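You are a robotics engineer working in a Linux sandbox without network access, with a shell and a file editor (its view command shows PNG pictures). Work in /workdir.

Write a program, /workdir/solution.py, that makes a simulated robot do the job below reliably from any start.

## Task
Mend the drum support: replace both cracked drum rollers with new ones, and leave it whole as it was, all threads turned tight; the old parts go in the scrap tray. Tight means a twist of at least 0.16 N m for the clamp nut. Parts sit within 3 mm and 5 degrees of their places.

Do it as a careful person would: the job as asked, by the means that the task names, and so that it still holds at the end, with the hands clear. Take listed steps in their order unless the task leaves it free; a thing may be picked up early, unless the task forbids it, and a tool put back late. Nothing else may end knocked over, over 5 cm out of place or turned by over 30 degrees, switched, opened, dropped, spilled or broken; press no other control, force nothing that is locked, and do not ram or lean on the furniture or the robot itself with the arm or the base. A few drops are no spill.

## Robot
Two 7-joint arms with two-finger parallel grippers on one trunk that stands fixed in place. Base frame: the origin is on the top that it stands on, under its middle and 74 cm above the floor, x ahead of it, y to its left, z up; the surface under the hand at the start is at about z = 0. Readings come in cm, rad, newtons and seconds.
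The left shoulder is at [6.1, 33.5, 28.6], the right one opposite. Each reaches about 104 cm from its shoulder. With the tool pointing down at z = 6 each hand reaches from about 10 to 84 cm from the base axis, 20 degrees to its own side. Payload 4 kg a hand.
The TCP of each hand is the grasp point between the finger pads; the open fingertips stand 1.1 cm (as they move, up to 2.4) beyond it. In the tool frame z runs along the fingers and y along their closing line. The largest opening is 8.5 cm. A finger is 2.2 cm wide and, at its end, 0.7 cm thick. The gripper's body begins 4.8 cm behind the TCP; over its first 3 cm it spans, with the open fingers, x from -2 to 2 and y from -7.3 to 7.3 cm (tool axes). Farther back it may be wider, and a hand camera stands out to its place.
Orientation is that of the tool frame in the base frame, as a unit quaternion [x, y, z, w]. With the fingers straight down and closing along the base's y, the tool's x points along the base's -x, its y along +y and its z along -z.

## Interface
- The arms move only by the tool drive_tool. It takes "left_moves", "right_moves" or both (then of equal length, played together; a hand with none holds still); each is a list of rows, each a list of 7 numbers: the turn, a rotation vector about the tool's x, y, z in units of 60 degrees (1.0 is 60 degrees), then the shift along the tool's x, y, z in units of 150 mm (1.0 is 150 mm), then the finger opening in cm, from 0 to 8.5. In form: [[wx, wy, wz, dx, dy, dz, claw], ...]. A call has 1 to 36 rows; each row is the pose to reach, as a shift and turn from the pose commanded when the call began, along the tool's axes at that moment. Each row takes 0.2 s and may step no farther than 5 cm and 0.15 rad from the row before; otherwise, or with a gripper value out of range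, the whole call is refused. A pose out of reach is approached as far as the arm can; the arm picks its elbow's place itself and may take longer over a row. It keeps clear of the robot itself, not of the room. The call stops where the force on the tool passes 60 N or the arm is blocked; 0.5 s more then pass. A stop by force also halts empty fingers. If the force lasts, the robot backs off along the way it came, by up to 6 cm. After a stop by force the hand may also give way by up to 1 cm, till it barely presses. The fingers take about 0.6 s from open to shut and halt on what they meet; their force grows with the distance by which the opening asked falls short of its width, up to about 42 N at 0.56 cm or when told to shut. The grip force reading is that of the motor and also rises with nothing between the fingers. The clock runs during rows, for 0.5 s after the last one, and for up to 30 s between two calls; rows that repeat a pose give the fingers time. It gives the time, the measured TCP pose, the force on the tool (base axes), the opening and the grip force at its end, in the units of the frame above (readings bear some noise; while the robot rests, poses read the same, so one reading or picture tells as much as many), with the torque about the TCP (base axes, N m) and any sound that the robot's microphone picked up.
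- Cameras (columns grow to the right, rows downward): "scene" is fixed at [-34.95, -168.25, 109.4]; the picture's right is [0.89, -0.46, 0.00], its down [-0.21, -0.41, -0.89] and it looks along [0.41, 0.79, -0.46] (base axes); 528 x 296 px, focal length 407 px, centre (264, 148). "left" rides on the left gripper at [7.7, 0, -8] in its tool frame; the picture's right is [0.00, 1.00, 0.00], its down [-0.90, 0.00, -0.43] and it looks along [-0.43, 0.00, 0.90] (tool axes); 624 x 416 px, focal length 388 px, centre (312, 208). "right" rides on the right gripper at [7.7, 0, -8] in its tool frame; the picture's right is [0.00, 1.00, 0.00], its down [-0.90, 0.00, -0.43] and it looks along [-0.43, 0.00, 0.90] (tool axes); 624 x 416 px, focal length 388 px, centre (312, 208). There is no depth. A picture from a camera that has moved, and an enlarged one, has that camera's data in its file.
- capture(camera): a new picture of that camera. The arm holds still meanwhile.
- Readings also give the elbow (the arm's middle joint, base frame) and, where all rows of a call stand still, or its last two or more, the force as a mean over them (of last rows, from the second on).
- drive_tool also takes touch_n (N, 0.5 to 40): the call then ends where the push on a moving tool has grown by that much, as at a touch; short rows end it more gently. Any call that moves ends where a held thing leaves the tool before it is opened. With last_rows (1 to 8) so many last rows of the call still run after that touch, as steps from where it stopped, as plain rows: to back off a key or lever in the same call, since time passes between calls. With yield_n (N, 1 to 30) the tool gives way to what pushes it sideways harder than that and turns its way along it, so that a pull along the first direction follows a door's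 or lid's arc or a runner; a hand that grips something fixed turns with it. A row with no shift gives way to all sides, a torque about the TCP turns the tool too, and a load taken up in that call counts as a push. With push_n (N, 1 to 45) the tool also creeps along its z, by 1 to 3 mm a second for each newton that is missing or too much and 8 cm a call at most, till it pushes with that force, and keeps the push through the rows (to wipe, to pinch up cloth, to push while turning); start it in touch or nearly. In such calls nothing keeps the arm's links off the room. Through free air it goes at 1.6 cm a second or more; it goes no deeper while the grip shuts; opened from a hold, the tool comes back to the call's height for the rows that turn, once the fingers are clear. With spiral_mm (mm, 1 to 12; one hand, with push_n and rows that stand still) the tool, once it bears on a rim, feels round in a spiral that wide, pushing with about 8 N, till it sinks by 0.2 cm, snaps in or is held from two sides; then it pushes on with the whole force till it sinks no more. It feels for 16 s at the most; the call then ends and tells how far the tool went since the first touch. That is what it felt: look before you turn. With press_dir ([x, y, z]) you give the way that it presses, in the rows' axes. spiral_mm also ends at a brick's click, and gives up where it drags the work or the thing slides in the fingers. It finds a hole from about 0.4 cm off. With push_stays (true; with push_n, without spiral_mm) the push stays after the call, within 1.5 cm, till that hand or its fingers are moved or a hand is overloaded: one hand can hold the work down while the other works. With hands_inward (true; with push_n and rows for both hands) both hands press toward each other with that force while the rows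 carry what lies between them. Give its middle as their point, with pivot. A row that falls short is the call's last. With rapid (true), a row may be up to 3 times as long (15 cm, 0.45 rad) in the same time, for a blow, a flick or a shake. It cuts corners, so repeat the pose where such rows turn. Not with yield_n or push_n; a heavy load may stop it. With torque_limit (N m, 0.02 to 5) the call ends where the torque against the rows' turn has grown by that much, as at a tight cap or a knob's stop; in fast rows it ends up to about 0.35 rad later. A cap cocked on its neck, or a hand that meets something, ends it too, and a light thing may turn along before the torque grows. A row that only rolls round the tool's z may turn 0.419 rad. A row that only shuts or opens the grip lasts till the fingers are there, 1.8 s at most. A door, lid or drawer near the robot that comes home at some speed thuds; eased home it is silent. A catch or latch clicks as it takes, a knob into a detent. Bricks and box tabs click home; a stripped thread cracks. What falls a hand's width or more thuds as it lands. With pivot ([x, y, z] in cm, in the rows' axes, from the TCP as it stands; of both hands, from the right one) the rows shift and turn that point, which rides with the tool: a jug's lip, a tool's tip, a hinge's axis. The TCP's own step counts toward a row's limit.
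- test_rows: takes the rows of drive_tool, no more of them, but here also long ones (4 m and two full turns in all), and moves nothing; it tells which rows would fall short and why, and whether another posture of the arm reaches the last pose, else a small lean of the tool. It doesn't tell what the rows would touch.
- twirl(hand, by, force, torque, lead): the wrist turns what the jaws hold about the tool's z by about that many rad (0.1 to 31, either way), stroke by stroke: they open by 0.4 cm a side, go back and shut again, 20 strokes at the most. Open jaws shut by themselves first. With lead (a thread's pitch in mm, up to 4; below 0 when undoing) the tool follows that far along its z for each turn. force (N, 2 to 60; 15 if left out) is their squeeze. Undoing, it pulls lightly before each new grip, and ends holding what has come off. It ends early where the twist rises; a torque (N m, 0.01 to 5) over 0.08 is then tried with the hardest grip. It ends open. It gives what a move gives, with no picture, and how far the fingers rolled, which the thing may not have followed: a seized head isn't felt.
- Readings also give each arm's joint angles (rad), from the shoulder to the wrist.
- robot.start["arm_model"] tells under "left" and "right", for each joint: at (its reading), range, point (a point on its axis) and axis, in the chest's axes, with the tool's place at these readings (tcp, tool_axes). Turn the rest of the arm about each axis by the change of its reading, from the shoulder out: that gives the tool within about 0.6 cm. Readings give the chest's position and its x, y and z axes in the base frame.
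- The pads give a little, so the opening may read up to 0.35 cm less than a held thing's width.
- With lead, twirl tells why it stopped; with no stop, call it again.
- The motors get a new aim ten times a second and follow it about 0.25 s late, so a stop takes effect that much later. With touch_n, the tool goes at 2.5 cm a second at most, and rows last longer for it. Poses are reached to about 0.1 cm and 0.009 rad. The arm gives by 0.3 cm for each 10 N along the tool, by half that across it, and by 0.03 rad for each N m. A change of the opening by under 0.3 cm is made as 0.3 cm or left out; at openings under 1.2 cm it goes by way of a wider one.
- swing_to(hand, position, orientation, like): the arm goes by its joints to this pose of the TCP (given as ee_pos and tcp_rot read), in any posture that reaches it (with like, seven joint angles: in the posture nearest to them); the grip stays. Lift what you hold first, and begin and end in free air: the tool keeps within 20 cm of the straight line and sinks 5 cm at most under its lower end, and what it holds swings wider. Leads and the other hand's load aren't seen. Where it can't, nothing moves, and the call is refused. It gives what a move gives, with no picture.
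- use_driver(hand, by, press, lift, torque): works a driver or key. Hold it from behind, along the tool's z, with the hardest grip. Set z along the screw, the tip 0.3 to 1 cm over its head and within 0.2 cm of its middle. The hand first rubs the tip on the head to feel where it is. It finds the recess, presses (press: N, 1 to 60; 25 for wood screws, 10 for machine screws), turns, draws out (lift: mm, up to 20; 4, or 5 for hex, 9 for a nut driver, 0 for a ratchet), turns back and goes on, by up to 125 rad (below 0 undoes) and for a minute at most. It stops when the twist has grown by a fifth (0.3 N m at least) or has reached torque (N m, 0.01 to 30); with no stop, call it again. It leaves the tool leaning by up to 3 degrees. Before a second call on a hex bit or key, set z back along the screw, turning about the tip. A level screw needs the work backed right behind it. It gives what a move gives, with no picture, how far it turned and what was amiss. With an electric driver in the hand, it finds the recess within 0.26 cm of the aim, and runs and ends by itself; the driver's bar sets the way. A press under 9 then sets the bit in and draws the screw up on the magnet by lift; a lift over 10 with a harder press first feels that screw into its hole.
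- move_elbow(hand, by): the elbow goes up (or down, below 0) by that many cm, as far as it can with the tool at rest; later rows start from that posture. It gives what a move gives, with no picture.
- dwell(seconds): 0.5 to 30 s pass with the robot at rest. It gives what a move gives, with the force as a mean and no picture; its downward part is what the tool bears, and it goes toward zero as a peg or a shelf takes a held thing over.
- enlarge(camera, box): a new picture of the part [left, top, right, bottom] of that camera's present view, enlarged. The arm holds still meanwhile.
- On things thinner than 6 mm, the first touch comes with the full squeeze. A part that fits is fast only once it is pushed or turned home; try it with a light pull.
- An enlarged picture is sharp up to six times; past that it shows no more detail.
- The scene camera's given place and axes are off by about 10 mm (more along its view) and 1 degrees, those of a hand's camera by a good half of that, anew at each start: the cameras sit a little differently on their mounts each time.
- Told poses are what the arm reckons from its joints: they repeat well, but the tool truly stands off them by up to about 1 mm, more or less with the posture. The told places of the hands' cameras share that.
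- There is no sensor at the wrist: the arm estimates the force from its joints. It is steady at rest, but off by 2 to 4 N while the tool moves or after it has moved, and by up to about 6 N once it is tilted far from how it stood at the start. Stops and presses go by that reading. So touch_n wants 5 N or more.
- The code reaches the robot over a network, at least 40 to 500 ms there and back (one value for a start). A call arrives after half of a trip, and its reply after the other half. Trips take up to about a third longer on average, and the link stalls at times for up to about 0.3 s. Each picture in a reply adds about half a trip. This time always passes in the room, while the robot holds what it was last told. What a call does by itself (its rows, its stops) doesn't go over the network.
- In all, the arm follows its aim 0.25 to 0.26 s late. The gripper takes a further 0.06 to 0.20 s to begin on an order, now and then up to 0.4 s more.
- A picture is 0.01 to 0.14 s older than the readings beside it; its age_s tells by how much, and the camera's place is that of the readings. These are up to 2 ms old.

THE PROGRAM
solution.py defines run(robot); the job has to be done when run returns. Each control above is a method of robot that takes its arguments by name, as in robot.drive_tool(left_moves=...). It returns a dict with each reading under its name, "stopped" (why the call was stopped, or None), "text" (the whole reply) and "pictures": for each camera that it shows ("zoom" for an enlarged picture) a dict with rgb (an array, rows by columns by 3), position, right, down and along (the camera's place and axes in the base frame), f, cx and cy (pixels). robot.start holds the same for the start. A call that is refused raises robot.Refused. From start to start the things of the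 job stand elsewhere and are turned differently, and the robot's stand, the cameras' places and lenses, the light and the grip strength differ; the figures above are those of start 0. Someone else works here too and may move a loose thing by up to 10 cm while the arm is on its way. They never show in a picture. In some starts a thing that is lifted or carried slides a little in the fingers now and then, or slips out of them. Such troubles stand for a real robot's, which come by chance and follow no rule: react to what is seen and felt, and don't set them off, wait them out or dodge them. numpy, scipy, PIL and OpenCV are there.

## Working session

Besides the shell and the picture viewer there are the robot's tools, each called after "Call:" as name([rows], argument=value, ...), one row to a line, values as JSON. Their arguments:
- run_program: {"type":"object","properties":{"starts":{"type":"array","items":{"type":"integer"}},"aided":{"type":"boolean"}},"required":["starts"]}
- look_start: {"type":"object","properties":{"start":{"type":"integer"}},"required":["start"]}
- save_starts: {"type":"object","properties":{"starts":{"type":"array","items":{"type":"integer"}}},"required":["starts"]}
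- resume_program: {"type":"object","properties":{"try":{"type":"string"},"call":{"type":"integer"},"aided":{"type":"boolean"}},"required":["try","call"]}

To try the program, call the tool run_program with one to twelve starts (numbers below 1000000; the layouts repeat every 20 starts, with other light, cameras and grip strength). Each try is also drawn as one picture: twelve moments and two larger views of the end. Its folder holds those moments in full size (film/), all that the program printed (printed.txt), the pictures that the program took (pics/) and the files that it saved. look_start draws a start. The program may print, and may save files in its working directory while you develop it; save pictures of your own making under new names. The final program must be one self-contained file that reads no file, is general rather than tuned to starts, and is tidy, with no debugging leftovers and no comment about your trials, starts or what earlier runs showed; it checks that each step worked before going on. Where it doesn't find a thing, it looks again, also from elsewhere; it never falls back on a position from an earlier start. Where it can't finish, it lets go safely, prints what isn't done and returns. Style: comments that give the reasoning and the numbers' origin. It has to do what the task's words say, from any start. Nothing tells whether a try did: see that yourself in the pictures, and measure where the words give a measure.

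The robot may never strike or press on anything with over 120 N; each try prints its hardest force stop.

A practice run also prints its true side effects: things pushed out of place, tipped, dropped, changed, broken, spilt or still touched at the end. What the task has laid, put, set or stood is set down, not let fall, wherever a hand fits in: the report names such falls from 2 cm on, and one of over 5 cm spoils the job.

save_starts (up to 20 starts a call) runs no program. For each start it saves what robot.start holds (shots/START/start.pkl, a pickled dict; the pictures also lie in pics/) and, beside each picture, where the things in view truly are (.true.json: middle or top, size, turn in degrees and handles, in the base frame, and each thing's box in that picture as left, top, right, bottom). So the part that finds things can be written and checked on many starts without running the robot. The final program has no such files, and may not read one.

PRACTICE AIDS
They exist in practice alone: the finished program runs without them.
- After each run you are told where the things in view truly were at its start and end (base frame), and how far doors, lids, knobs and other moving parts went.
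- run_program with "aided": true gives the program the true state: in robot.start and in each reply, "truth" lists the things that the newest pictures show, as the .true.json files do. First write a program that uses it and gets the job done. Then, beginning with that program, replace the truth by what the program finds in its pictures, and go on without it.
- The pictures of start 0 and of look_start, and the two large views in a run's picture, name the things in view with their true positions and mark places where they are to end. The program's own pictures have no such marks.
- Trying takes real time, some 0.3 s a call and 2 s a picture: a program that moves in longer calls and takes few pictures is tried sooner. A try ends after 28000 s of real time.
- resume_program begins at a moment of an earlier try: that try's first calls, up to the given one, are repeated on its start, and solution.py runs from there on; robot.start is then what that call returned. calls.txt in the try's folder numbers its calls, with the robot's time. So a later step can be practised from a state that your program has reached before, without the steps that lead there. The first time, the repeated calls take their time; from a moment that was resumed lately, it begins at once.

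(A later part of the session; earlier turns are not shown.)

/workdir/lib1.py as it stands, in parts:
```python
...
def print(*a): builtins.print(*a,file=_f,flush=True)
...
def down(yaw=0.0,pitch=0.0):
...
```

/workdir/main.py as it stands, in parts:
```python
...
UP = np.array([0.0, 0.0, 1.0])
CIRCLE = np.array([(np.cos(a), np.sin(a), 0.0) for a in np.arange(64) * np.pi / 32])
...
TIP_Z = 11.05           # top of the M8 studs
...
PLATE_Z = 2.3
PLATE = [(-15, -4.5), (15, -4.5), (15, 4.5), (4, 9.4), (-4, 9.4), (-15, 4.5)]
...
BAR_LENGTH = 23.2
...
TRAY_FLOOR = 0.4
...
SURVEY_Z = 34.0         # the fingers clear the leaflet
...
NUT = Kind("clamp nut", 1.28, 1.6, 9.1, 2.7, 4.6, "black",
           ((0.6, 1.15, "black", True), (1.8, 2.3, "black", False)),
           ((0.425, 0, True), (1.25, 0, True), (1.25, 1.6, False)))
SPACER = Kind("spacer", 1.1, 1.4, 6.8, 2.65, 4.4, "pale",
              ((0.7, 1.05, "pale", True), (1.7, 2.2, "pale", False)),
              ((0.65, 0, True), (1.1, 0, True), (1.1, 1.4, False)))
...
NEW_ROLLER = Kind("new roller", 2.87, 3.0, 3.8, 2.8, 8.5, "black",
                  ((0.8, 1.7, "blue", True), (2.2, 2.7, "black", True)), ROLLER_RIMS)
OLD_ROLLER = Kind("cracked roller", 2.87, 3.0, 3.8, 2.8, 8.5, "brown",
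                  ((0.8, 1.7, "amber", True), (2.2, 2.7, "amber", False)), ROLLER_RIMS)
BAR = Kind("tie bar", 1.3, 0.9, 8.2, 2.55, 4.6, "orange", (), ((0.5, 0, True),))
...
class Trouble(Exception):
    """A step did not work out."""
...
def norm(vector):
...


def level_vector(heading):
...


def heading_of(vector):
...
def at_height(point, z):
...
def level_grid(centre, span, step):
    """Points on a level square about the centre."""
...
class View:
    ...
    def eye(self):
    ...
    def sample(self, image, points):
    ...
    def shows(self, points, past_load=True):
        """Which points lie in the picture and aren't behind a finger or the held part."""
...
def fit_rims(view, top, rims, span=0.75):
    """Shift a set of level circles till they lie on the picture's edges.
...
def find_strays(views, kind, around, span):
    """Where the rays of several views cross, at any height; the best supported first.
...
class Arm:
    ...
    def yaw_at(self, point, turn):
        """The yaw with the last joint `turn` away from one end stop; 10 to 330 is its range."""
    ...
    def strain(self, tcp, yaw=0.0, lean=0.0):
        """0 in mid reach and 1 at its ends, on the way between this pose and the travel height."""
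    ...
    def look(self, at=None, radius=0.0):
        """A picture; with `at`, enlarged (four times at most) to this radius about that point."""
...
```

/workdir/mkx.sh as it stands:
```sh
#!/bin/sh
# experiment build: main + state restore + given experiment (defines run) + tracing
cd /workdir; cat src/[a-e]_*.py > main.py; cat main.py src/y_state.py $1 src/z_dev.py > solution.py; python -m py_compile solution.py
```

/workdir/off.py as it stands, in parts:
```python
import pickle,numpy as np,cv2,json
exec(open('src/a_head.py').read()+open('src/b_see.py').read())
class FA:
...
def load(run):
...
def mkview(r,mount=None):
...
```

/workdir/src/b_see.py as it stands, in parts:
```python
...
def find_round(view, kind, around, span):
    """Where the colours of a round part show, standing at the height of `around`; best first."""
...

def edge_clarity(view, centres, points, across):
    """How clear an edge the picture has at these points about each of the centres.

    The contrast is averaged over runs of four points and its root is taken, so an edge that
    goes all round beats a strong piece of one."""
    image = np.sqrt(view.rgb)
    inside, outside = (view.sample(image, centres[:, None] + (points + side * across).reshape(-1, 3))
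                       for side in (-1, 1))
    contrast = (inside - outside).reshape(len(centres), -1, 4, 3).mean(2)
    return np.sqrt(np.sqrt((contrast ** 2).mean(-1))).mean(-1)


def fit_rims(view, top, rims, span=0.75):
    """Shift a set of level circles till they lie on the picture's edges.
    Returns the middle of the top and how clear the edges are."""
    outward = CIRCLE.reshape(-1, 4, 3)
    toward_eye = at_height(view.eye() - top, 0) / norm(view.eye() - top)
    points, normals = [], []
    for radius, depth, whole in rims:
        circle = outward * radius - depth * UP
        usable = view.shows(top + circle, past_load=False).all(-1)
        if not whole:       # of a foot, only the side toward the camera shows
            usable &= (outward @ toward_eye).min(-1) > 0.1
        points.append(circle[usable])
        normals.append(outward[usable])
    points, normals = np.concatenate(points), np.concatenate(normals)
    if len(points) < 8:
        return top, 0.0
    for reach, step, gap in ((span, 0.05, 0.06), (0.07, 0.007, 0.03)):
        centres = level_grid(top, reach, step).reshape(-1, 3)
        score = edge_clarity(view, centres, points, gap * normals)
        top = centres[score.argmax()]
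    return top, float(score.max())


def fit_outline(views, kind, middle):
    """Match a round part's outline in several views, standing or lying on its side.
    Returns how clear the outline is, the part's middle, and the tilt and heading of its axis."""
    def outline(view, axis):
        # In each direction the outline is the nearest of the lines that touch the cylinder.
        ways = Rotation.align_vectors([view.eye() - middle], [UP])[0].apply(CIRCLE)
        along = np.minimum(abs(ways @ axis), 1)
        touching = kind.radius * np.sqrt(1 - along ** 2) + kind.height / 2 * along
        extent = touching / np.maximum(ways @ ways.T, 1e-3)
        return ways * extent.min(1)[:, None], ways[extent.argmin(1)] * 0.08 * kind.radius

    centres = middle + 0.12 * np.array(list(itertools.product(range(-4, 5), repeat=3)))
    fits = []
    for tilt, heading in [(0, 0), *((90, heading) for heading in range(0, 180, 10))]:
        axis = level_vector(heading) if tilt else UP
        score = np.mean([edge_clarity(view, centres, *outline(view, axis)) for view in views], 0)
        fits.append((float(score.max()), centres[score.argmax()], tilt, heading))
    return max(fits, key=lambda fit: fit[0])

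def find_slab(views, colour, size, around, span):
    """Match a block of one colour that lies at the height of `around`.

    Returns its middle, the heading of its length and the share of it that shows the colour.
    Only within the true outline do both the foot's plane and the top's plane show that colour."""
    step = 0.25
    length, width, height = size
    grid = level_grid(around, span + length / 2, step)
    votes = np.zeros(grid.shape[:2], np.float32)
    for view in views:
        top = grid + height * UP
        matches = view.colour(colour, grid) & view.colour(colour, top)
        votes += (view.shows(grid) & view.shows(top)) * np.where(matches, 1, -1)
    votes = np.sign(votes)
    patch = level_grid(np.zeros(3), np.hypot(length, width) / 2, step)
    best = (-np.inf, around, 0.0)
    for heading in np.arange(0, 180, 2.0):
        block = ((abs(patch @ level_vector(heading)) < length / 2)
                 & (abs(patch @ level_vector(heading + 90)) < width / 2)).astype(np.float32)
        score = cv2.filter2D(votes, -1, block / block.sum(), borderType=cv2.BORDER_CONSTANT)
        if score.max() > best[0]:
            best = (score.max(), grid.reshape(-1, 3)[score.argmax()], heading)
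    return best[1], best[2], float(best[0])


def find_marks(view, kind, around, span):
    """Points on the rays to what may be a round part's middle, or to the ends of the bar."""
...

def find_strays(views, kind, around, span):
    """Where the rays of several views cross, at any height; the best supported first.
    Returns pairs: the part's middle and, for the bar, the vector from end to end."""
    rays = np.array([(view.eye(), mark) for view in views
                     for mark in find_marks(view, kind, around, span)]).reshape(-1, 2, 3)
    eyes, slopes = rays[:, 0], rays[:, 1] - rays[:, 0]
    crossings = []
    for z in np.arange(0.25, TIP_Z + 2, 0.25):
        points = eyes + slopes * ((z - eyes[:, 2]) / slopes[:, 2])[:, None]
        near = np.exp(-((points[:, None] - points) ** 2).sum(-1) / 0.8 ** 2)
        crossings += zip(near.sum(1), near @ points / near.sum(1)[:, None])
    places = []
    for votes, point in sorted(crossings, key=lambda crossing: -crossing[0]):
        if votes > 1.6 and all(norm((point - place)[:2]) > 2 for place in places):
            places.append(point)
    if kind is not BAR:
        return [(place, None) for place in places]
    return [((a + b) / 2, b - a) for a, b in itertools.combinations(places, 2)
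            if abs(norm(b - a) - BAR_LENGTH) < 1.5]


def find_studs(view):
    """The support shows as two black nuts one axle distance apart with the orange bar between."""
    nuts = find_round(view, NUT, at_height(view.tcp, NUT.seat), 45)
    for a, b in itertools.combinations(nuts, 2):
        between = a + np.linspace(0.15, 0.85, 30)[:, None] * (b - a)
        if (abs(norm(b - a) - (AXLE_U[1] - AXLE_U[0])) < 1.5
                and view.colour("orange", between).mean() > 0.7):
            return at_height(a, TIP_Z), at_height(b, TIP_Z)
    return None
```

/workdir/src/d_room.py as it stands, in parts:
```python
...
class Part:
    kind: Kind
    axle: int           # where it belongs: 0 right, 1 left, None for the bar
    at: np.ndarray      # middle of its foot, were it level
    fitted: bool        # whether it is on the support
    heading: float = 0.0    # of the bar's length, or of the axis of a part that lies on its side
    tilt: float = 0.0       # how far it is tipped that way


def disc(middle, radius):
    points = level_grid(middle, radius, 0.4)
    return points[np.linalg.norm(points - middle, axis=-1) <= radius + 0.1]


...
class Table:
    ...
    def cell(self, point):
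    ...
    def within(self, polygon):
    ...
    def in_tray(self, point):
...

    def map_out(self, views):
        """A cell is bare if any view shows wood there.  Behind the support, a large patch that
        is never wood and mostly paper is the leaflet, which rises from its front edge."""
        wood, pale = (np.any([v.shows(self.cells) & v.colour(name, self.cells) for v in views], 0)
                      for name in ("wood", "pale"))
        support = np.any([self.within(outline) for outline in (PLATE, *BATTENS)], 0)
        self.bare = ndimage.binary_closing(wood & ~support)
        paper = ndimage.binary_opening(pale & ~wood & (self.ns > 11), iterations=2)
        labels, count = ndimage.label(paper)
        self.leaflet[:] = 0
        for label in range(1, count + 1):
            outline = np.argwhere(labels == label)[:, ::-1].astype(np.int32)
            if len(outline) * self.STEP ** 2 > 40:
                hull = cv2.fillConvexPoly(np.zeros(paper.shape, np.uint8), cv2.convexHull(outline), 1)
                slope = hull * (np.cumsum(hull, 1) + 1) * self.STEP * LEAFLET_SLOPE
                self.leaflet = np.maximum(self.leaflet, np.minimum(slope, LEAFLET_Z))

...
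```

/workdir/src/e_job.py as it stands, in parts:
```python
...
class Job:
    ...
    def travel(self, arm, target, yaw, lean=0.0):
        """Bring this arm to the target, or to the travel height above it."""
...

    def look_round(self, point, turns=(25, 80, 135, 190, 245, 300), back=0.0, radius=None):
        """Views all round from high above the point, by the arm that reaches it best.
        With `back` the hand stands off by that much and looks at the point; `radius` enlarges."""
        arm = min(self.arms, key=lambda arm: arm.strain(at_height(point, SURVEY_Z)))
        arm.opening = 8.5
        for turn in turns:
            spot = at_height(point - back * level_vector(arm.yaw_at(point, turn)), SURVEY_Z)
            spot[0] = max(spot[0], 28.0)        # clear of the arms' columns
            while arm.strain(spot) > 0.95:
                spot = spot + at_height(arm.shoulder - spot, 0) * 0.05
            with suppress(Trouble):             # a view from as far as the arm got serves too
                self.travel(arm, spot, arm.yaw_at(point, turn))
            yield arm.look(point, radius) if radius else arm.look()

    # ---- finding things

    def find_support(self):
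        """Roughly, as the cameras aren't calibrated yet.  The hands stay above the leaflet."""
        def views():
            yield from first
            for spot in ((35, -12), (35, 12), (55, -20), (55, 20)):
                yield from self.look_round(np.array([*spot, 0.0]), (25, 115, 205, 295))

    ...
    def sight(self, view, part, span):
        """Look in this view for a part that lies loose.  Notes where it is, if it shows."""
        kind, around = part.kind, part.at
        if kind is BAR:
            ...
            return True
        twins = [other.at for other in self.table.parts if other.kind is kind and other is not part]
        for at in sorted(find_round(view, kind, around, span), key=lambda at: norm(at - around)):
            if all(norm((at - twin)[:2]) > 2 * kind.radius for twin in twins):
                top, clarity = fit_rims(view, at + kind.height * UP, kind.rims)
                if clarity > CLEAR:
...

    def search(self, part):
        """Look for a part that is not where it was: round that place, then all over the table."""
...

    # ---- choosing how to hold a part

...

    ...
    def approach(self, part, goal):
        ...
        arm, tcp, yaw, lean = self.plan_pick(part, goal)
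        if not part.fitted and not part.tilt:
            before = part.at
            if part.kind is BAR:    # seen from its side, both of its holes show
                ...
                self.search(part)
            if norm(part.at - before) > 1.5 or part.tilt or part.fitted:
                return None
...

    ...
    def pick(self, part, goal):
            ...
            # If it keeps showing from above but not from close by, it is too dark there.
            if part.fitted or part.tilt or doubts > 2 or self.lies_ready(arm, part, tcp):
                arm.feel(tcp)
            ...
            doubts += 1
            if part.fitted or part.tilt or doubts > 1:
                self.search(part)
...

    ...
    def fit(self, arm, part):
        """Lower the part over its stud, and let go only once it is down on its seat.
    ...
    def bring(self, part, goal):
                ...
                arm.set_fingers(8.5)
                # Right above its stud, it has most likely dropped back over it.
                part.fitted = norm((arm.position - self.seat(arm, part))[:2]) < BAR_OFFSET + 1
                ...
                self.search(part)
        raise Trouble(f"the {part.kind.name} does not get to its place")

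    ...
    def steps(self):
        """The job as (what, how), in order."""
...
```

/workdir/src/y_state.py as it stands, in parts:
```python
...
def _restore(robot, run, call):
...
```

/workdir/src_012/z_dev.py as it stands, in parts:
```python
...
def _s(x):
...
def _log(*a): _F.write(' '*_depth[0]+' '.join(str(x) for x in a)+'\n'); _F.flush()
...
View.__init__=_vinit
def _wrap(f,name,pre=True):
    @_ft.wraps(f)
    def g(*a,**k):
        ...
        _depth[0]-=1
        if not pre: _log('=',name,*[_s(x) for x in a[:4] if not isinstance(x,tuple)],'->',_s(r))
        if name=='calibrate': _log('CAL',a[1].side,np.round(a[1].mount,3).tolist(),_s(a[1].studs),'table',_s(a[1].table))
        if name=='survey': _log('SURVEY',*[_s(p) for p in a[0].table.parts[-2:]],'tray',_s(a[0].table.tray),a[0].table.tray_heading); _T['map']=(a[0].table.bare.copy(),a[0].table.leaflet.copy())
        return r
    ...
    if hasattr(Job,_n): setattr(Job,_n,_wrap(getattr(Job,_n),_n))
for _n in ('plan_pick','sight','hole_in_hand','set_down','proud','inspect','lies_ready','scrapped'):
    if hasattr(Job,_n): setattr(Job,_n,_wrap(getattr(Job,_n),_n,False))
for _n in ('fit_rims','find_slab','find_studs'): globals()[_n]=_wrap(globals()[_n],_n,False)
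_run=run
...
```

View /workdir/v/a.png

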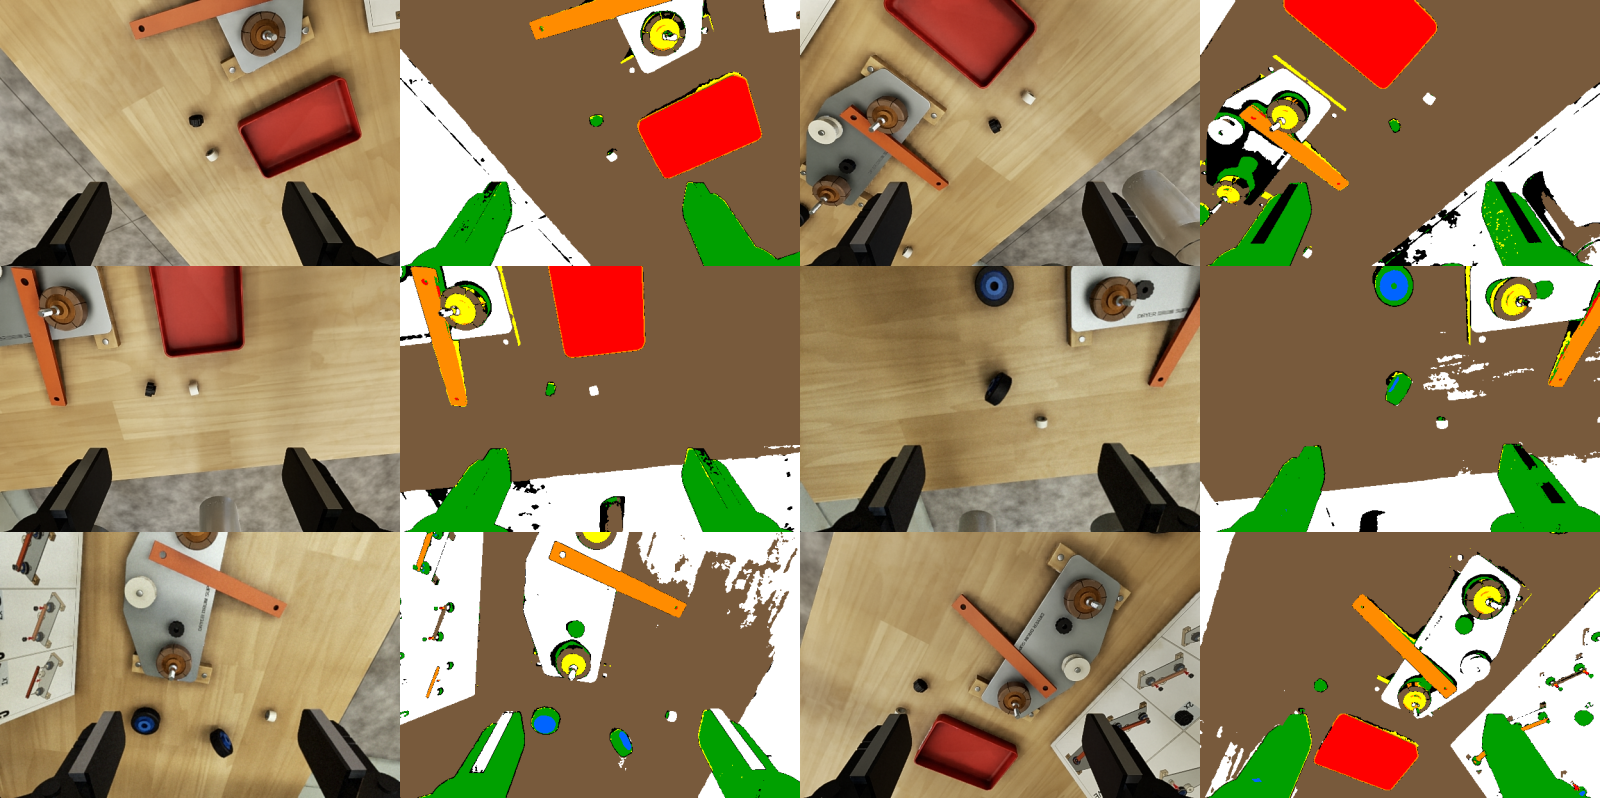

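```bash
cd /workdir && cat > t13.py <<'E'
from off import *
import sys,time
COLS={'clamp nut':('black',),'spacer':('pale','black'),'new roller':('black','blue'),'cracked roller':('amber','brown')}
def region(views,kind,middle):
    def outline(view, axis):
        ways = Rotation.align_vectors([view.eye() - middle], [UP])[0].apply(CIRCLE[::2])
        along = np.minimum(abs(ways @ axis), 1)
        touching = kind.radius * np.sqrt(1 - along ** 2) + min(kind.height,2.3) / 2 * along
        return ways*(touching / np.maximum(ways @ ways.T, 1e-3)).min(1)[:,None]
    centres = middle + 0.15 * np.array(list(itertools.product(range(-4, 5), repeat=3)))
    M=[np.any([v.masks[c] for c in COLS[kind.name]],0).astype(np.float32) for v in views]
    sc=np.array([.5,.75,.9,1.1,1.25,1.5]);w=np.array([1,1,1,-1,-1,-1])/3
    fits=[]
    for tilt, heading in [(0, 0), *((90, heading) for heading in range(0, 180, 10))]:
        axis = level_vector(heading) if tilt else UP
        score=np.mean([v.sample(m,centres[:,None,None]+sc[:,None,None]*outline(v,axis)).mean(-1)@w for v,m in zip(views,M)],0)
        fits.append((round(float(score.max()),2), centres[score.argmax()].round(2).tolist(), tilt, heading))
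    return fits[0],max(fits[1:])
V=load('014_start29')['views']
for i0,kind,at in ((4,NUT,(39.5,-24)),(10,SPACER,(38.5,-31.9)),(16,NEW_ROLLER,(42,22.3)),(22,SPACER,(34,15.6)),(28,NUT,(55.5,.5)),(34,BAR,(47,-7)),(40,NEW_ROLLER,(58.7,21)),(46,OLD_ROLLER,(55,-15)),(46,NUT,(55,-15)),(46,SPACER,(55,-15)),(46,NEW_ROLLER,(55,-15))):
    vs=[mkview(V[i]) for i in range(i0,i0+6)];t=time.time()
    r=find_strays(vs,kind,np.array([*at,3.]),20)
    print(kind.name,at,len(r),round(time.time()-t,1))
    for m,d in r[:3]:
        if kind is BAR: print('  ',m.round(2),d.round(2));continue
        use=[v for v in vs if v.shows(m[None])[0]]
        cl=[fit_rims(v,m+kind.height/2*UP,kind.rims,.6)[1] for v in use]
        print('  ',m.round(1),len(use),'rims %.2f'%np.median(cl),*region(use,kind,m))
E
python t13.py
```

```text
clamp nut (39.5, -24) 16 0.7
   [ 39.6 -23.5   1.2] 6 rims 0.66 (0.5, [39.65, -23.51, 0.65], 0, 0) (0.62, [39.65, -23.51, 0.95], 90, 80)
   [ 47.1 -38.9   3.5] 6 rims 0.47 (0.41, [47.21, -39.01, 2.9], 0, 0) (0.45, [46.91, -38.86, 2.9], 90, 10)
   [ 46.5 -29.    4. ] 6 rims 0.48 (0.18, [47.07, -29.31, 4.15], 0, 0) (0.22, [46.77, -29.46, 3.55], 90, 0)
spacer (38.5, -31.9) 6 0.7
   [ 38.6 -31.4   1.8] 6 rims 0.54 (0.64, [38.63, -31.38, 1.15], 0, 0) (0.78, [38.63, -31.38, 1.45], 90, 90)
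   [ 51.7 -18.7   2.5] 6 rims 0.27 (0.41, [51.57, -18.86, 2.8], 0, 0) (0.39, [51.42, -19.01, 2.95], 90, 70)
   [ 51.4 -16.7   2. ] 5 rims 0.31 (0.21, [51.52, -17.31, 1.4], 0, 0) (0.24, [51.52, -17.31, 1.55], 90, 140)
new roller (42, 22.3) 3 0.9
   [58.9 21.2  1.8] 6 rims 0.82 (0.93, [58.91, 21.19, 1.15], 0, 0) (0.67, [58.76, 21.19, 1.3], 90, 0)
   [42.7 22.9  3.5] 6 rims 0.45 (0.56, [42.75, 23.06, 2.9], 0, 0) (0.86, [42.75, 22.91, 2.9], 90, 50)
   [55.8  5.6  1. ] 4 rims 0.42 (0.15, [55.9, 5.17, 1.6], 0, 0) (0.22, [56.2, 5.32, 1.15], 90, 10)
spacer (34, 15.6) 6 0.7
   [33.7 15.4  1.5] 6 rims 0.56 (0.7, [33.74, 15.38, 1.2], 0, 0) (0.82, [33.74, 15.38, 1.35], 90, 170)
   [51.8  8.7  2.5] 6 rims 0.31 (0.46, [51.61, 8.68, 2.65], 0, 0) (0.46, [51.31, 8.68, 2.95], 90, 170)
   [51.2  6.   2.8] 5 rims 0.38 (0.29, [51.31, 5.39, 3.35], 0, 0) (0.31, [51.46, 6.59, 2.15], 90, 90)
clamp nut (55.5, 0.5) 8 0.7
   [55.5 -0.1  3.5] 6 rims 0.83 (0.8, [55.54, -0.11, 3.35], 0, 0) (0.8, [55.54, -0.11, 3.2], 90, 40)
   [58.8 19.1  1. ] 6 rims 0.50 (0.38, [59.45, 19.6, 1.15], 0, 0) (0.45, [59.45, 19.45, 1.6], 90, 110)
   [ 56.  -13.2   3.3] 6 rims 0.50 (0.25, [55.85, -13.22, 3.4], 0, 0) (0.3, [56.0, -13.07, 3.55], 90, 30)
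tie bar (47, -7) 4 0.3
   [49.49 -8.45  2.88] [-21.55   5.21  -4.25]
   [48.82 -7.67  7.62] [-22.87   6.76   5.25]
   [50.48 -8.87  1.5 ] [23.54 -6.05  1.5 ]
new roller (58.7, 21) 7 0.9
   [42.6 22.8  2.7] 6 rims 0.45 (0.58, [42.12, 22.45, 2.15], 0, 0) (0.87, [42.57, 22.9, 2.6], 90, 50)
   [44.5 23.7  5.8] 6 rims 0.44 (0.44, [43.89, 23.23, 5.15], 0, 0) (0.44, [43.89, 23.08, 5.15], 90, 70)
   [49.5 26.  13. ] 6 rims 0.20 (0.04, [48.89, 25.37, 13.3], 0, 0) (0.08, [49.94, 26.27, 13.6], 90, 140)
cracked roller (55, -15) 11 0.9
   [ 55.  -15.1   6.2] 6 rims 0.68 (0.7, [55.11, -14.95, 5.65], 0, 0) (0.55, [55.11, -15.1, 5.65], 90, 150)
   [ 63.9 -28.8   0.7] 6 rims 0.38 (0.44, [63.32, -29.43, 0.15], 0, 0) (0.47, [63.47, -28.68, 0.6], 90, 60)
   [49.2 -5.9  3. ] 6 rims 0.36 (0.12, [48.57, -5.35, 3.0], 0, 0) (0.22, [48.72, -5.5, 2.85], 90, 90)
clamp nut (55, -15) 22 0.7
   [55.5 -0.2  3.3] 6 rims 0.87 (0.85, [55.49, -0.19, 3.55], 0, 0) (0.75, [55.49, -0.04, 3.25], 90, 150)
   [ 39.7 -23.5   1.5] 6 rims 0.68 (0.54, [39.73, -23.31, 1.05], 0, 0) (0.65, [39.58, -23.61, 1.05], 90, 70)
   [ 56.7 -14.1   0.2] 6 rims 0.51 (0.23, [56.96, -14.24, -0.35], 0, 0) (0.24, [56.96, -14.24, -0.35], 90, 110)
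spacer (55, -15) 34 0.7
   [ 51.5 -11.6   2.8] 6 rims 0.37 (0.55, [51.54, -11.65, 2.6], 0, 0) (0.53, [51.54, -11.5, 2.75], 90, 80)
   [51.  -6.7  3. ] 6 rims 0.49 (0.31, [51.49, -6.56, 3.0], 0, 0) (0.31, [51.49, -6.56, 3.3], 90, 80)
   [ 51.9 -18.7   2.5] 6 rims 0.29 (0.46, [51.62, -18.89, 2.05], 0, 0) (0.46, [51.62, -19.04, 2.2], 90, 90)
new roller (55, -15) 7 0.8
   [55.5 -0.2  3.5] 6 rims 0.50 (0.19, [56.14, 0.45, 4.1], 0, 0) (0.36, [55.39, 0.15, 3.35], 90, 30)
   [ 39.8 -23.5   1.2] 6 rims 0.55 (0.09, [40.37, -22.94, 0.65], 0, 0) (0.21, [40.07, -22.94, 1.4], 90, 160)
   [ 48.9 -29.5   7. ] 6 rims 0.33 (0.02, [48.44, -30.06, 7.6], 0, 0) (0.06, [48.59, -29.31, 6.4], 90, 100)
```

```bash
cd /workdir && cat > t14.py <<'E'
from off import *
import sys,time
def region(views,kind,middle):
    def outline(view, axis):
        ways = Rotation.align_vectors([view.eye() - middle], [UP])[0].apply(CIRCLE[::2])
        along = np.minimum(abs(ways @ axis), 1)
        touching = kind.radius*.97 * np.sqrt(1 - along ** 2) + min(kind.height,2.3) / 2 * along
        return ways*(touching / np.maximum(ways @ ways.T, 1e-3)).min(1)[:,None]
    centres = middle + 0.15 * np.array(list(itertools.product(range(-3, 4),range(-3, 4),range(-5,3))))
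    def feat(v):
        r,g,b=np.moveaxis(v.rgb,-1,0)
        return np.stack([(r+g+b)/3,eval(sys.argv[1])*(r-b)],-1)
    M=[feat(v) for v in views]
    sc=np.array(eval(sys.argv[2]));n=len(sc)//2
    fits=[]
    for tilt, heading in [(0, 0), *((90, heading) for heading in range(0, 180, 10))]:
        axis = level_vector(heading) if tilt else UP
        S=[]
        for v,m in zip(views,M):
            x=v.sample(m,centres[:,None,None]+sc[:,None,None]*outline(v,axis))
            S.append((((x[:,:n].mean((1,2))-x[:,n:].mean((1,2)))/2)**2).sum(-1)/x.var((1,2)).sum(-1))
        score=np.mean(S,0)
        fits.append((round(float(score.max()),2), centres[score.argmax()].round(2).tolist(), tilt, heading))
    return fits[0],max(fits[1:])
V=load('014_start29')['views']
for i0,kind,at in ((4,NUT,(39.5,-24)),(10,SPACER,(38.5,-31.9)),(16,NEW_ROLLER,(42,22.3)),(22,SPACER,(34,15.6)),(28,NUT,(55.5,.5)),(46,OLD_ROLLER,(55,-15)),(46,NUT,(55,-15)),(46,SPACER,(55,-15))):
    vs=[mkview(V[i]) for i in range(i0,i0+6)];t=time.time()
    r=find_strays(vs,kind,np.array([*at,3.]),20)
    for m,d in r[:2]:
        use=[v for v in vs if v.shows(m[None])[0]]
        print(kind.name[-6:],m.round(1),*region(use,kind,m))
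E
python t14.py 2 "[.75,.9,1.1,1.25]"
```

```text
mp nut [ 39.6 -23.5   1.2] (0.6, [39.65, -23.51, 0.95], 0, 0) (0.69, [39.65, -23.51, 1.1], 90, 70)
mp nut [ 47.1 -38.9   3.5] (0.26, [47.21, -38.86, 2.75], 0, 0) (0.27, [46.91, -38.86, 2.75], 90, 10)
spacer [ 38.6 -31.4   1.8] (0.33, [38.63, -31.38, 1.15], 0, 0) (0.39, [38.63, -31.38, 1.45], 90, 90)
spacer [ 51.7 -18.7   2.5] (0.22, [51.57, -18.86, 2.8], 0, 0) (0.21, [51.57, -19.01, 2.8], 90, 80)
roller [58.9 21.2  1.8] (0.78, [58.91, 21.19, 1.3], 0, 0) (0.42, [59.06, 21.19, 1.3], 90, 10)
roller [42.7 22.9  3.5] (0.48, [42.9, 23.06, 2.75], 0, 0) (0.74, [42.75, 22.76, 2.75], 90, 50)
spacer [33.7 15.4  1.5] (0.37, [33.74, 15.38, 1.2], 0, 0) (0.46, [33.74, 15.38, 1.35], 90, 170)
spacer [51.8  8.7  2.5] (0.2, [51.61, 8.68, 2.8], 0, 0) (0.19, [51.46, 8.68, 2.8], 90, 170)
mp nut [55.5 -0.1  3.5] (0.76, [55.54, 0.04, 3.2], 0, 0) (0.62, [55.54, -0.11, 3.35], 90, 50)
mp nut [58.8 19.1  1. ] (0.04, [58.85, 19.6, 1.3], 0, 0) (0.03, [59.3, 19.6, 0.85], 90, 40)
roller [ 55.  -15.1   6.2] (0.34, [54.96, -15.1, 5.5], 0, 0) (0.22, [55.11, -15.4, 5.5], 90, 100)
roller [ 63.9 -28.8   0.7] (0.03, [63.77, -28.38, -0.0], 0, 0) (0.04, [64.22, -28.68, 0.75], 90, 30)
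mp nut [55.5 -0.2  3.3] (0.78, [55.49, -0.19, 3.55], 0, 0) (0.6, [55.49, -0.04, 3.25], 90, 160)
mp nut [ 39.7 -23.5   1.5] (0.62, [39.73, -23.61, 0.9], 0, 0) (0.66, [39.73, -23.61, 1.05], 90, 90)
spacer [ 51.5 -11.6   2.8] (0.22, [51.54, -11.65, 2.6], 0, 0) (0.25, [51.39, -11.65, 2.45], 90, 170)
spacer [51.  -6.7  3. ] (0.1, [51.49, -6.26, 3.3], 0, 0) (0.12, [51.49, -6.41, 3.3], 90, 80)
```

```bash
cd /workdir && python - <<'E'
s=open('t14.py').read()
s=s.replace("return np.stack([(r+g+b)/3,eval(sys.argv[1])*(r-b)],-1)","return np.stack([(r+g+b)/3,eval(sys.argv[1])*(r-b),eval(sys.argv[3])*(v.masks[kind.side]|v.masks[kind.bands[0][2]])],-1).astype(np.float32)")
s=s.replace("return fits[0],max(fits[1:])","return fits[0][0],fits[0][1][2],'|',max(fits[1:])[0],max(fits[1:])[1][2],max(fits[1:])[3]")
open('t14.py','w').write(s)
E
python t14.py 2 "[.75,.9,1.1,1.25]" 80 > a.txt & python t14.py 3 "[.7,.88,1.12,1.4]" 120 > b.txt; wait; paste a.txt b.txt | sed 's/\t[a-z ]*\[[^]]*\]/   ## /'
```

```text
mp nut [ 39.6 -23.5   1.2] 0.55 0.95 | 0.63 1.1 70   ##  0.6 0.95 | 0.69 1.1 70
mp nut [ 47.1 -38.9   3.5] 0.22 2.75 | 0.24 2.75 10   ##  0.26 2.75 | 0.29 2.9 10
spacer [ 38.6 -31.4   1.8] 0.35 1.15 | 0.43 1.45 90   ##  0.48 1.15 | 0.56 1.45 90
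spacer [ 51.7 -18.7   2.5] 0.24 2.8 | 0.21 2.8 80   ##  0.27 2.8 | 0.25 2.8 80
roller [58.9 21.2  1.8] 0.8 1.3 | 0.43 1.15 10   ##  0.8 1.3 | 0.5 1.45 170
roller [42.7 22.9  3.5] 0.45 2.75 | 0.75 2.75 50   ##  0.5 2.75 | 0.8 2.75 50
spacer [33.7 15.4  1.5] 0.39 1.2 | 0.51 1.35 170   ##  0.52 1.2 | 0.62 1.35 170
spacer [51.8  8.7  2.5] 0.23 2.8 | 0.21 2.8 170   ##  0.26 2.8 | 0.24 2.8 100
mp nut [55.5 -0.1  3.5] 0.75 3.35 | 0.61 3.35 50   ##  0.77 3.35 | 0.68 3.35 40
mp nut [58.8 19.1  1. ] 0.05 1.15 | 0.05 1.3 110   ##  0.06 1.3 | 0.06 1.3 110
roller [ 55.  -15.1   6.2] 0.39 5.5 | 0.2 5.5 160   ##  0.32 5.5 | 0.25 5.5 100
roller [ 63.9 -28.8   0.7] 0.05 -0.0 | 0.09 0.15 50   ##  0.07 -0.0 | 0.11 0.15 50
mp nut [55.5 -0.2  3.3] 0.78 3.55 | 0.57 3.25 150   ##  0.82 3.55 | 0.64 3.4 150
mp nut [ 39.7 -23.5   1.5] 0.56 1.05 | 0.61 1.05 90   ##  0.61 0.9 | 0.68 1.05 90
spacer [ 51.5 -11.6   2.8] 0.24 2.6 | 0.25 2.6 80   ##  0.29 2.6 | 0.31 2.45 170
spacer [51.  -6.7  3. ] 0.1 3.3 | 0.11 3.3 90   ##  0.13 3.3 | 0.13 3.3 80
```

```bash
cd /workdir && python - <<'E'
def edit(p):
    global s,path
    path=p;s=open(p).read()
def save(): open(path,'w').write(s)
def rep(a,b,new):
    global s
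    i=s.index(a);j=s.index(b,i) if b else len(s);s=s[:i]+new+s[j:]
def sub(a,new):
    global s
    assert s.count(a)==1,(a,s.count(a));s=s.replace(a,new)

edit('src/b_see.py')
rep('def edge_clarity(','def find_slab','''def fit_rims(view, top, rims, span=0.75):
    """Shift a set of level circles till they lie on the picture's edges.

    Returns the middle of the top and how clear the edges are.  The contrast is averaged over
    sectors and its root is taken, so an edge that goes all round beats a strong piece of one."""
    outward = CIRCLE.reshape(-1, 4, 3)
    toward_eye = at_height(view.eye() - top, 0) / norm(view.eye() - top)
    points, normals = [], []
    for radius, depth, whole in rims:
        circle = outward * radius - depth * UP
        usable = view.shows(top + circle, past_load=False).all(-1)
        if not whole:       # of a foot, only the side toward the camera shows
            usable &= (outward @ toward_eye).min(-1) > 0.1
        points.append(circle[usable])
        normals.append(outward[usable])
    points, normals = np.concatenate(points), np.concatenate(normals)
    if len(points) < 8:
        return top, 0.0
    image = np.sqrt(view.rgb)
    for reach, step, gap in ((span, 0.05, 0.06), (0.07, 0.007, 0.03)):
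        centres = level_grid(top, reach, step).reshape(-1, 1, 3)
        inside, outside = (view.sample(image, centres + (points + side * normals).reshape(-1, 3))
                           for side in (-gap, gap))
        contrast = (inside - outside).reshape(len(centres), -1, 4, 3).mean(2)
        score = np.sqrt(np.sqrt((contrast ** 2).mean(-1))).mean(-1)
        top = centres[score.argmax(), 0]
    return top, float(score.max())


def fit_outline(views, kind, guess):
    """Match a round part's outline in several views, standing or lying on its side.

    Returns a score, the part's middle, and the tilt and heading of its axis.  The score is the
    share of the colours' variance about the outline that lies between its inside and outside."""
    length = min(kind.height, 2.3)      # a roller's tyre is narrower than its hub
    poses = [(0, 0), *((90, heading) for heading in range(0, 180, 10))]
    centres = guess + 0.15 * (np.indices((7, 7, 9)).reshape(3, -1).T - (3, 3, 5))
    scales = np.array([0.7, 0.88, 1.12, 1.4])[:, None, None]
    scores, clarities = np.zeros((len(poses), len(centres))), []
    for view in views:
        own = view.masks[kind.side] | view.masks[kind.bands[0][2]]
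        warmth = view.rgb[..., 0] - view.rgb[..., 2]
        image = np.stack([view.rgb.mean(-1), 3 * warmth, 120 * own], -1).astype(np.float32)
        ways = Rotation.align_vectors([view.eye() - guess], [UP])[0].apply(CIRCLE[::2])
        for score, (tilt, heading) in zip(scores, poses):
            # In each direction, the outline is the nearest of the lines that touch the cylinder.
            along = np.minimum(abs(ways @ (level_vector(heading) if tilt else UP)), 1)
            touching = 0.97 * kind.radius * np.sqrt(1 - along ** 2) + length / 2 * along
            outline = ways * (touching / np.maximum(ways @ ways.T, 1e-3)).min(1)[:, None]
            values = view.sample(image, centres[:, None, None] + scales * outline)
            step = (values[:, :2].mean((1, 2)) - values[:, 2:].mean((1, 2))) / 2
            score += (step ** 2).sum(-1) / (values.var((1, 2)).sum(-1) + 1) / len(views)
        clarities.append(fit_rims(view, guess + kind.height / 2 * UP, kind.rims, 0.6)[1])
    # An old tyre is as brown as the table, but the rims of a standing part tell too.
    scores[0] += max(0, np.median(clarities) - 0.25 - scores[0].max())
    pose, centre = np.unravel_index(scores.argmax(), scores.shape)
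    return float(scores.max()), centres[centre], *poses[pose]


''')
rep('def find_strays(','def find_studs(view)','''def cross_rays(views, kind, around, span):
    """Where the rays to those marks cross, at any height; the best supported places first."""
    rays = np.array([(view.eye(), mark) for view in views
                     for mark in find_marks(view, kind, around, span)]).reshape(-1, 2, 3)
    eyes, slopes = rays[:, 0], rays[:, 1] - rays[:, 0]
    crossings = []
    for z in np.arange(0.25, TIP_Z + 2, 0.25):
        points = eyes + slopes * ((z - eyes[:, 2]) / slopes[:, 2])[:, None]
        near = np.exp(-((points[:, None] - points) ** 2).sum(-1) / 0.8 ** 2)
        crossings += zip(near.sum(1), near @ points / near.sum(1)[:, None])
    places = []
    for votes, point in sorted(crossings, key=lambda crossing: -crossing[0]):
        if votes > 1.6 and all(norm((point - place)[:2]) > 2 for place in places):
            places.append(point)
    return places


''')
save()

edit('src/d_room.py')
sub('''    tilt: float = 0.0       # how far it is tipped that way
''','''    tilt: float = 0.0       # how far it is tipped that way

    @property
    def flat(self):
        """Whether it lies flat on the table."""
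        return not self.tilt and self.at[2] < 1
''')
sub('''    def map_out(self, views):''','''    def floor(self, point):
        """The height of what a part would lie on here."""
        if self.within(PLATE)[self.cell(point)]:
            return PLATE_Z
        return TRAY_FLOOR if self.in_tray(point) else 0.0

    def map_out(self, views):''')
save()

edit('src/e_job.py')
rep('    def look_round(self','    # ---- finding things','''    def look_round(self, point, turns=(25, 80, 135, 190, 245, 300), back=0.0):
        """Views all round from high above the point, by the arm that reaches it best.
        With `back`, the hand stands off by that much and looks at the point from all sides."""
        arm = min(self.arms, key=lambda arm: arm.strain(at_height(point, SURVEY_Z)))
        arm.opening = 8.5
        for turn in turns:
            spot = at_height(point - back * level_vector(arm.yaw_at(point, turn)), SURVEY_Z)
            spot[0] = max(spot[0], 28.0)        # clear of the arms' columns
            while arm.strain(spot) > 0.95:
                spot = spot + at_height(arm.shoulder - spot, 0) * 0.05
            with suppress(Trouble):             # a view from as far as the arm got serves too
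                self.travel(arm, spot, arm.yaw_at(spot, turn))
            yield arm.look()

''')
rep('    def search(self','    # ---- choosing how','''    def make_out(self, part, point):
        """Look at the point from all sides.  Returns the middle, tilt and heading of the part,
        if it shows near there in whatever pose, or else None."""
        kind, table = part.kind, self.table
        views = list(self.look_round(point, back=10))
        places = [place for place in cross_rays(views, kind, at_height(point, 3), 25)
                  if table.leaflet[table.cell(place)] < 5]
        if kind is BAR:
            for a, b in itertools.combinations(places, 2):
                if abs(norm(b - a) - BAR_LENGTH) < 1.5:
                    dip = np.degrees(np.arcsin((a - b)[2] / norm(a - b)))
                    return (a + b) / 2, dip if abs(dip) > 4 else 0.0, heading_of(b - a)
            return None
        places = [place for place in places if not table.twin_at(part, place)][:6]
        fits = [fit_outline([view for view in views if view.shows(place[None])[0]] or views, kind, place)
                for place in places]
        best = max(fits, key=lambda fit: fit[0], default=(0,))
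        return best[1:] if best[0] > 0.38 else None      # parts score 0.43 to 0.8, look-alikes 0.3

    def search(self, part):
        """Find a part that is not where it was: round that place, then all over the table.
        It may lie on its side, on top of something, or back on its axle."""
        kind, table = part.kind, self.table
        others = [table.point(u, n) for u, n in ((0, -18), (-27, -12), (27, -12), (0, 3), (32, 10), (-30, 10))]
        for point in (part.at, *others):
            pose = self.make_out(part, point)
            if pose and norm((pose[0] - point)[:2]) > 8:    # seen from one side only, so far
                pose = self.make_out(part, pose[0])
            if pose:
                break
        else:
            raise Trouble(f"the {kind.name} is not to be seen")
        middle, part.tilt, part.heading = pose
        part.at = middle - kind.height / 2 * UP
        seat = self.seat(self.working, part)
        part.fitted = not part.tilt and norm((part.at - seat)[:2]) < 0.7
        # Heights are seen to 0.4 only, so a part that is near a known surface lies on that.
        rest = seat[2] if part.fitted else table.floor(middle)
        rest += kind.radius - kind.height / 2 if part.tilt == 90 else 0
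        if abs(part.at[2] - rest) < 0.6:
            part.at = at_height(part.at, rest)

''')
rep('''        twins = [other.at for other''','''                top, clarity = fit_rims(view, at + kind''','''        for at in sorted(find_round(view, kind, around, span), key=lambda at: norm(at - around)):
            if not self.table.twin_at(part, at):
''')
sub('''        if not part.fitted and not part.tilt:
            before''','''        if part.flat:
            before''')
sub('''> 1.5 or part.tilt or part.fitted:''','''> 1.5 or not part.flat:''')
sub('if part.fitted or part.tilt or doubts > 2 or self.lies_ready','if not part.flat or doubts > 2 or self.lies_ready')
sub('if part.fitted or part.tilt or doubts > 1:','if not part.flat or doubts > 1:')
rep('''                # Right above its stud, it has most''','''        raise Trouble(f"the {part.kind.name} does not get''','''                # One that was still round its stud can only have slid back down.
                foot = arm.position + arm.axes @ arm.hold - part.kind.height / 2 * UP
                seat = self.seat(arm, part)
                part.fitted = norm((foot - seat)[:2]) < 0.7 and foot[2] < TIP_Z + 0.5
                part.at = seat if part.fitted else at_height(foot, 0)
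                if not part.fitted or part.kind is NUT:
                    self.search(part)
''')
save()
edit('src/d_room.py')
sub('''    def floor(self, point):''','''    def twin_at(self, part, point):
        """Whether the other part of this kind is known to be at that point."""
        return any(norm((point - other.at)[:2]) < 1.6 * part.kind.radius for other in self.parts
                   if other.kind is part.kind and other is not part)

    def floor(self, point):''')
save()

edit('src/z_dev.py')
sub("'lies_ready','scrapped')","'lies_ready','scrapped','make_out')")
sub("('fit_rims','find_slab','find_studs')","('fit_rims','find_slab','find_studs','fit_outline')")
sub("""        if name=='survey':""","""        if name=='search': p=a[1]; _log('FOUND',_s(p),'fitted',p.fitted,'tilt',_s(p.tilt),'head',_s(p.heading),'TRUE',*[f"{t['centre']}t{t.get('tilt')}y{t.get('yaw')}" for t in (_T.get('t') or []) if 'centre' in t and t['name'].split()[-1]==p.kind.name.split()[-1] and norm((np.array(t['centre'])-p.at)[:2])<5])
        if name=='survey':""")
sub("""def _wrap(f,name,pre=True):""","""_fr=fit_rims
def _wrap(f,name,pre=True):""")
sub("""        if not pre: _log('=',name""","""        if not pre and not (name=='fit_rims' and len(a)>3 and a[3]==0.6): _log('=',name""")
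save()
E
cat > x2.py <<'E'

def run(robot):
    job, done = _restore(robot, '012_start29', 153)
    for what, how in job.steps()[7:]:
        how()
E
./mkx.sh x2.py; grep -c . runs/014_start29/calls.txt; tail -2 runs/014_start29/calls.txt; grep -m1 -B3 RING runs/014_start29/log.txt | cut -c1-100
```

```text
350
349 1150.1 s drive_tool
350 1150.2 s capture
 #71 drive l  t 964.5 p [35.31, -7.69, 15.15] F [0.6, 1.3, 0.0] w 2.6 J [-1.6, -0.9, -2.0, 1.5, -0.8
#72 drive l  t 967.6 p [47.01, -7.14, 15.1] F [-0.7, 2.2, -2.7] w 2.6 J [-2.1, -0.8, -2.4, 1.2, -0.6
#73 drive l  t 969.0 p [47.0, -7.14, 15.09] F [-0.4, 2.4, -0.5] w 4.03 J [-2.1, -0.8, -2.4, 1.2, -0.
RING clamp nut 0 [39.53, -24.0, 0.0] 4
```

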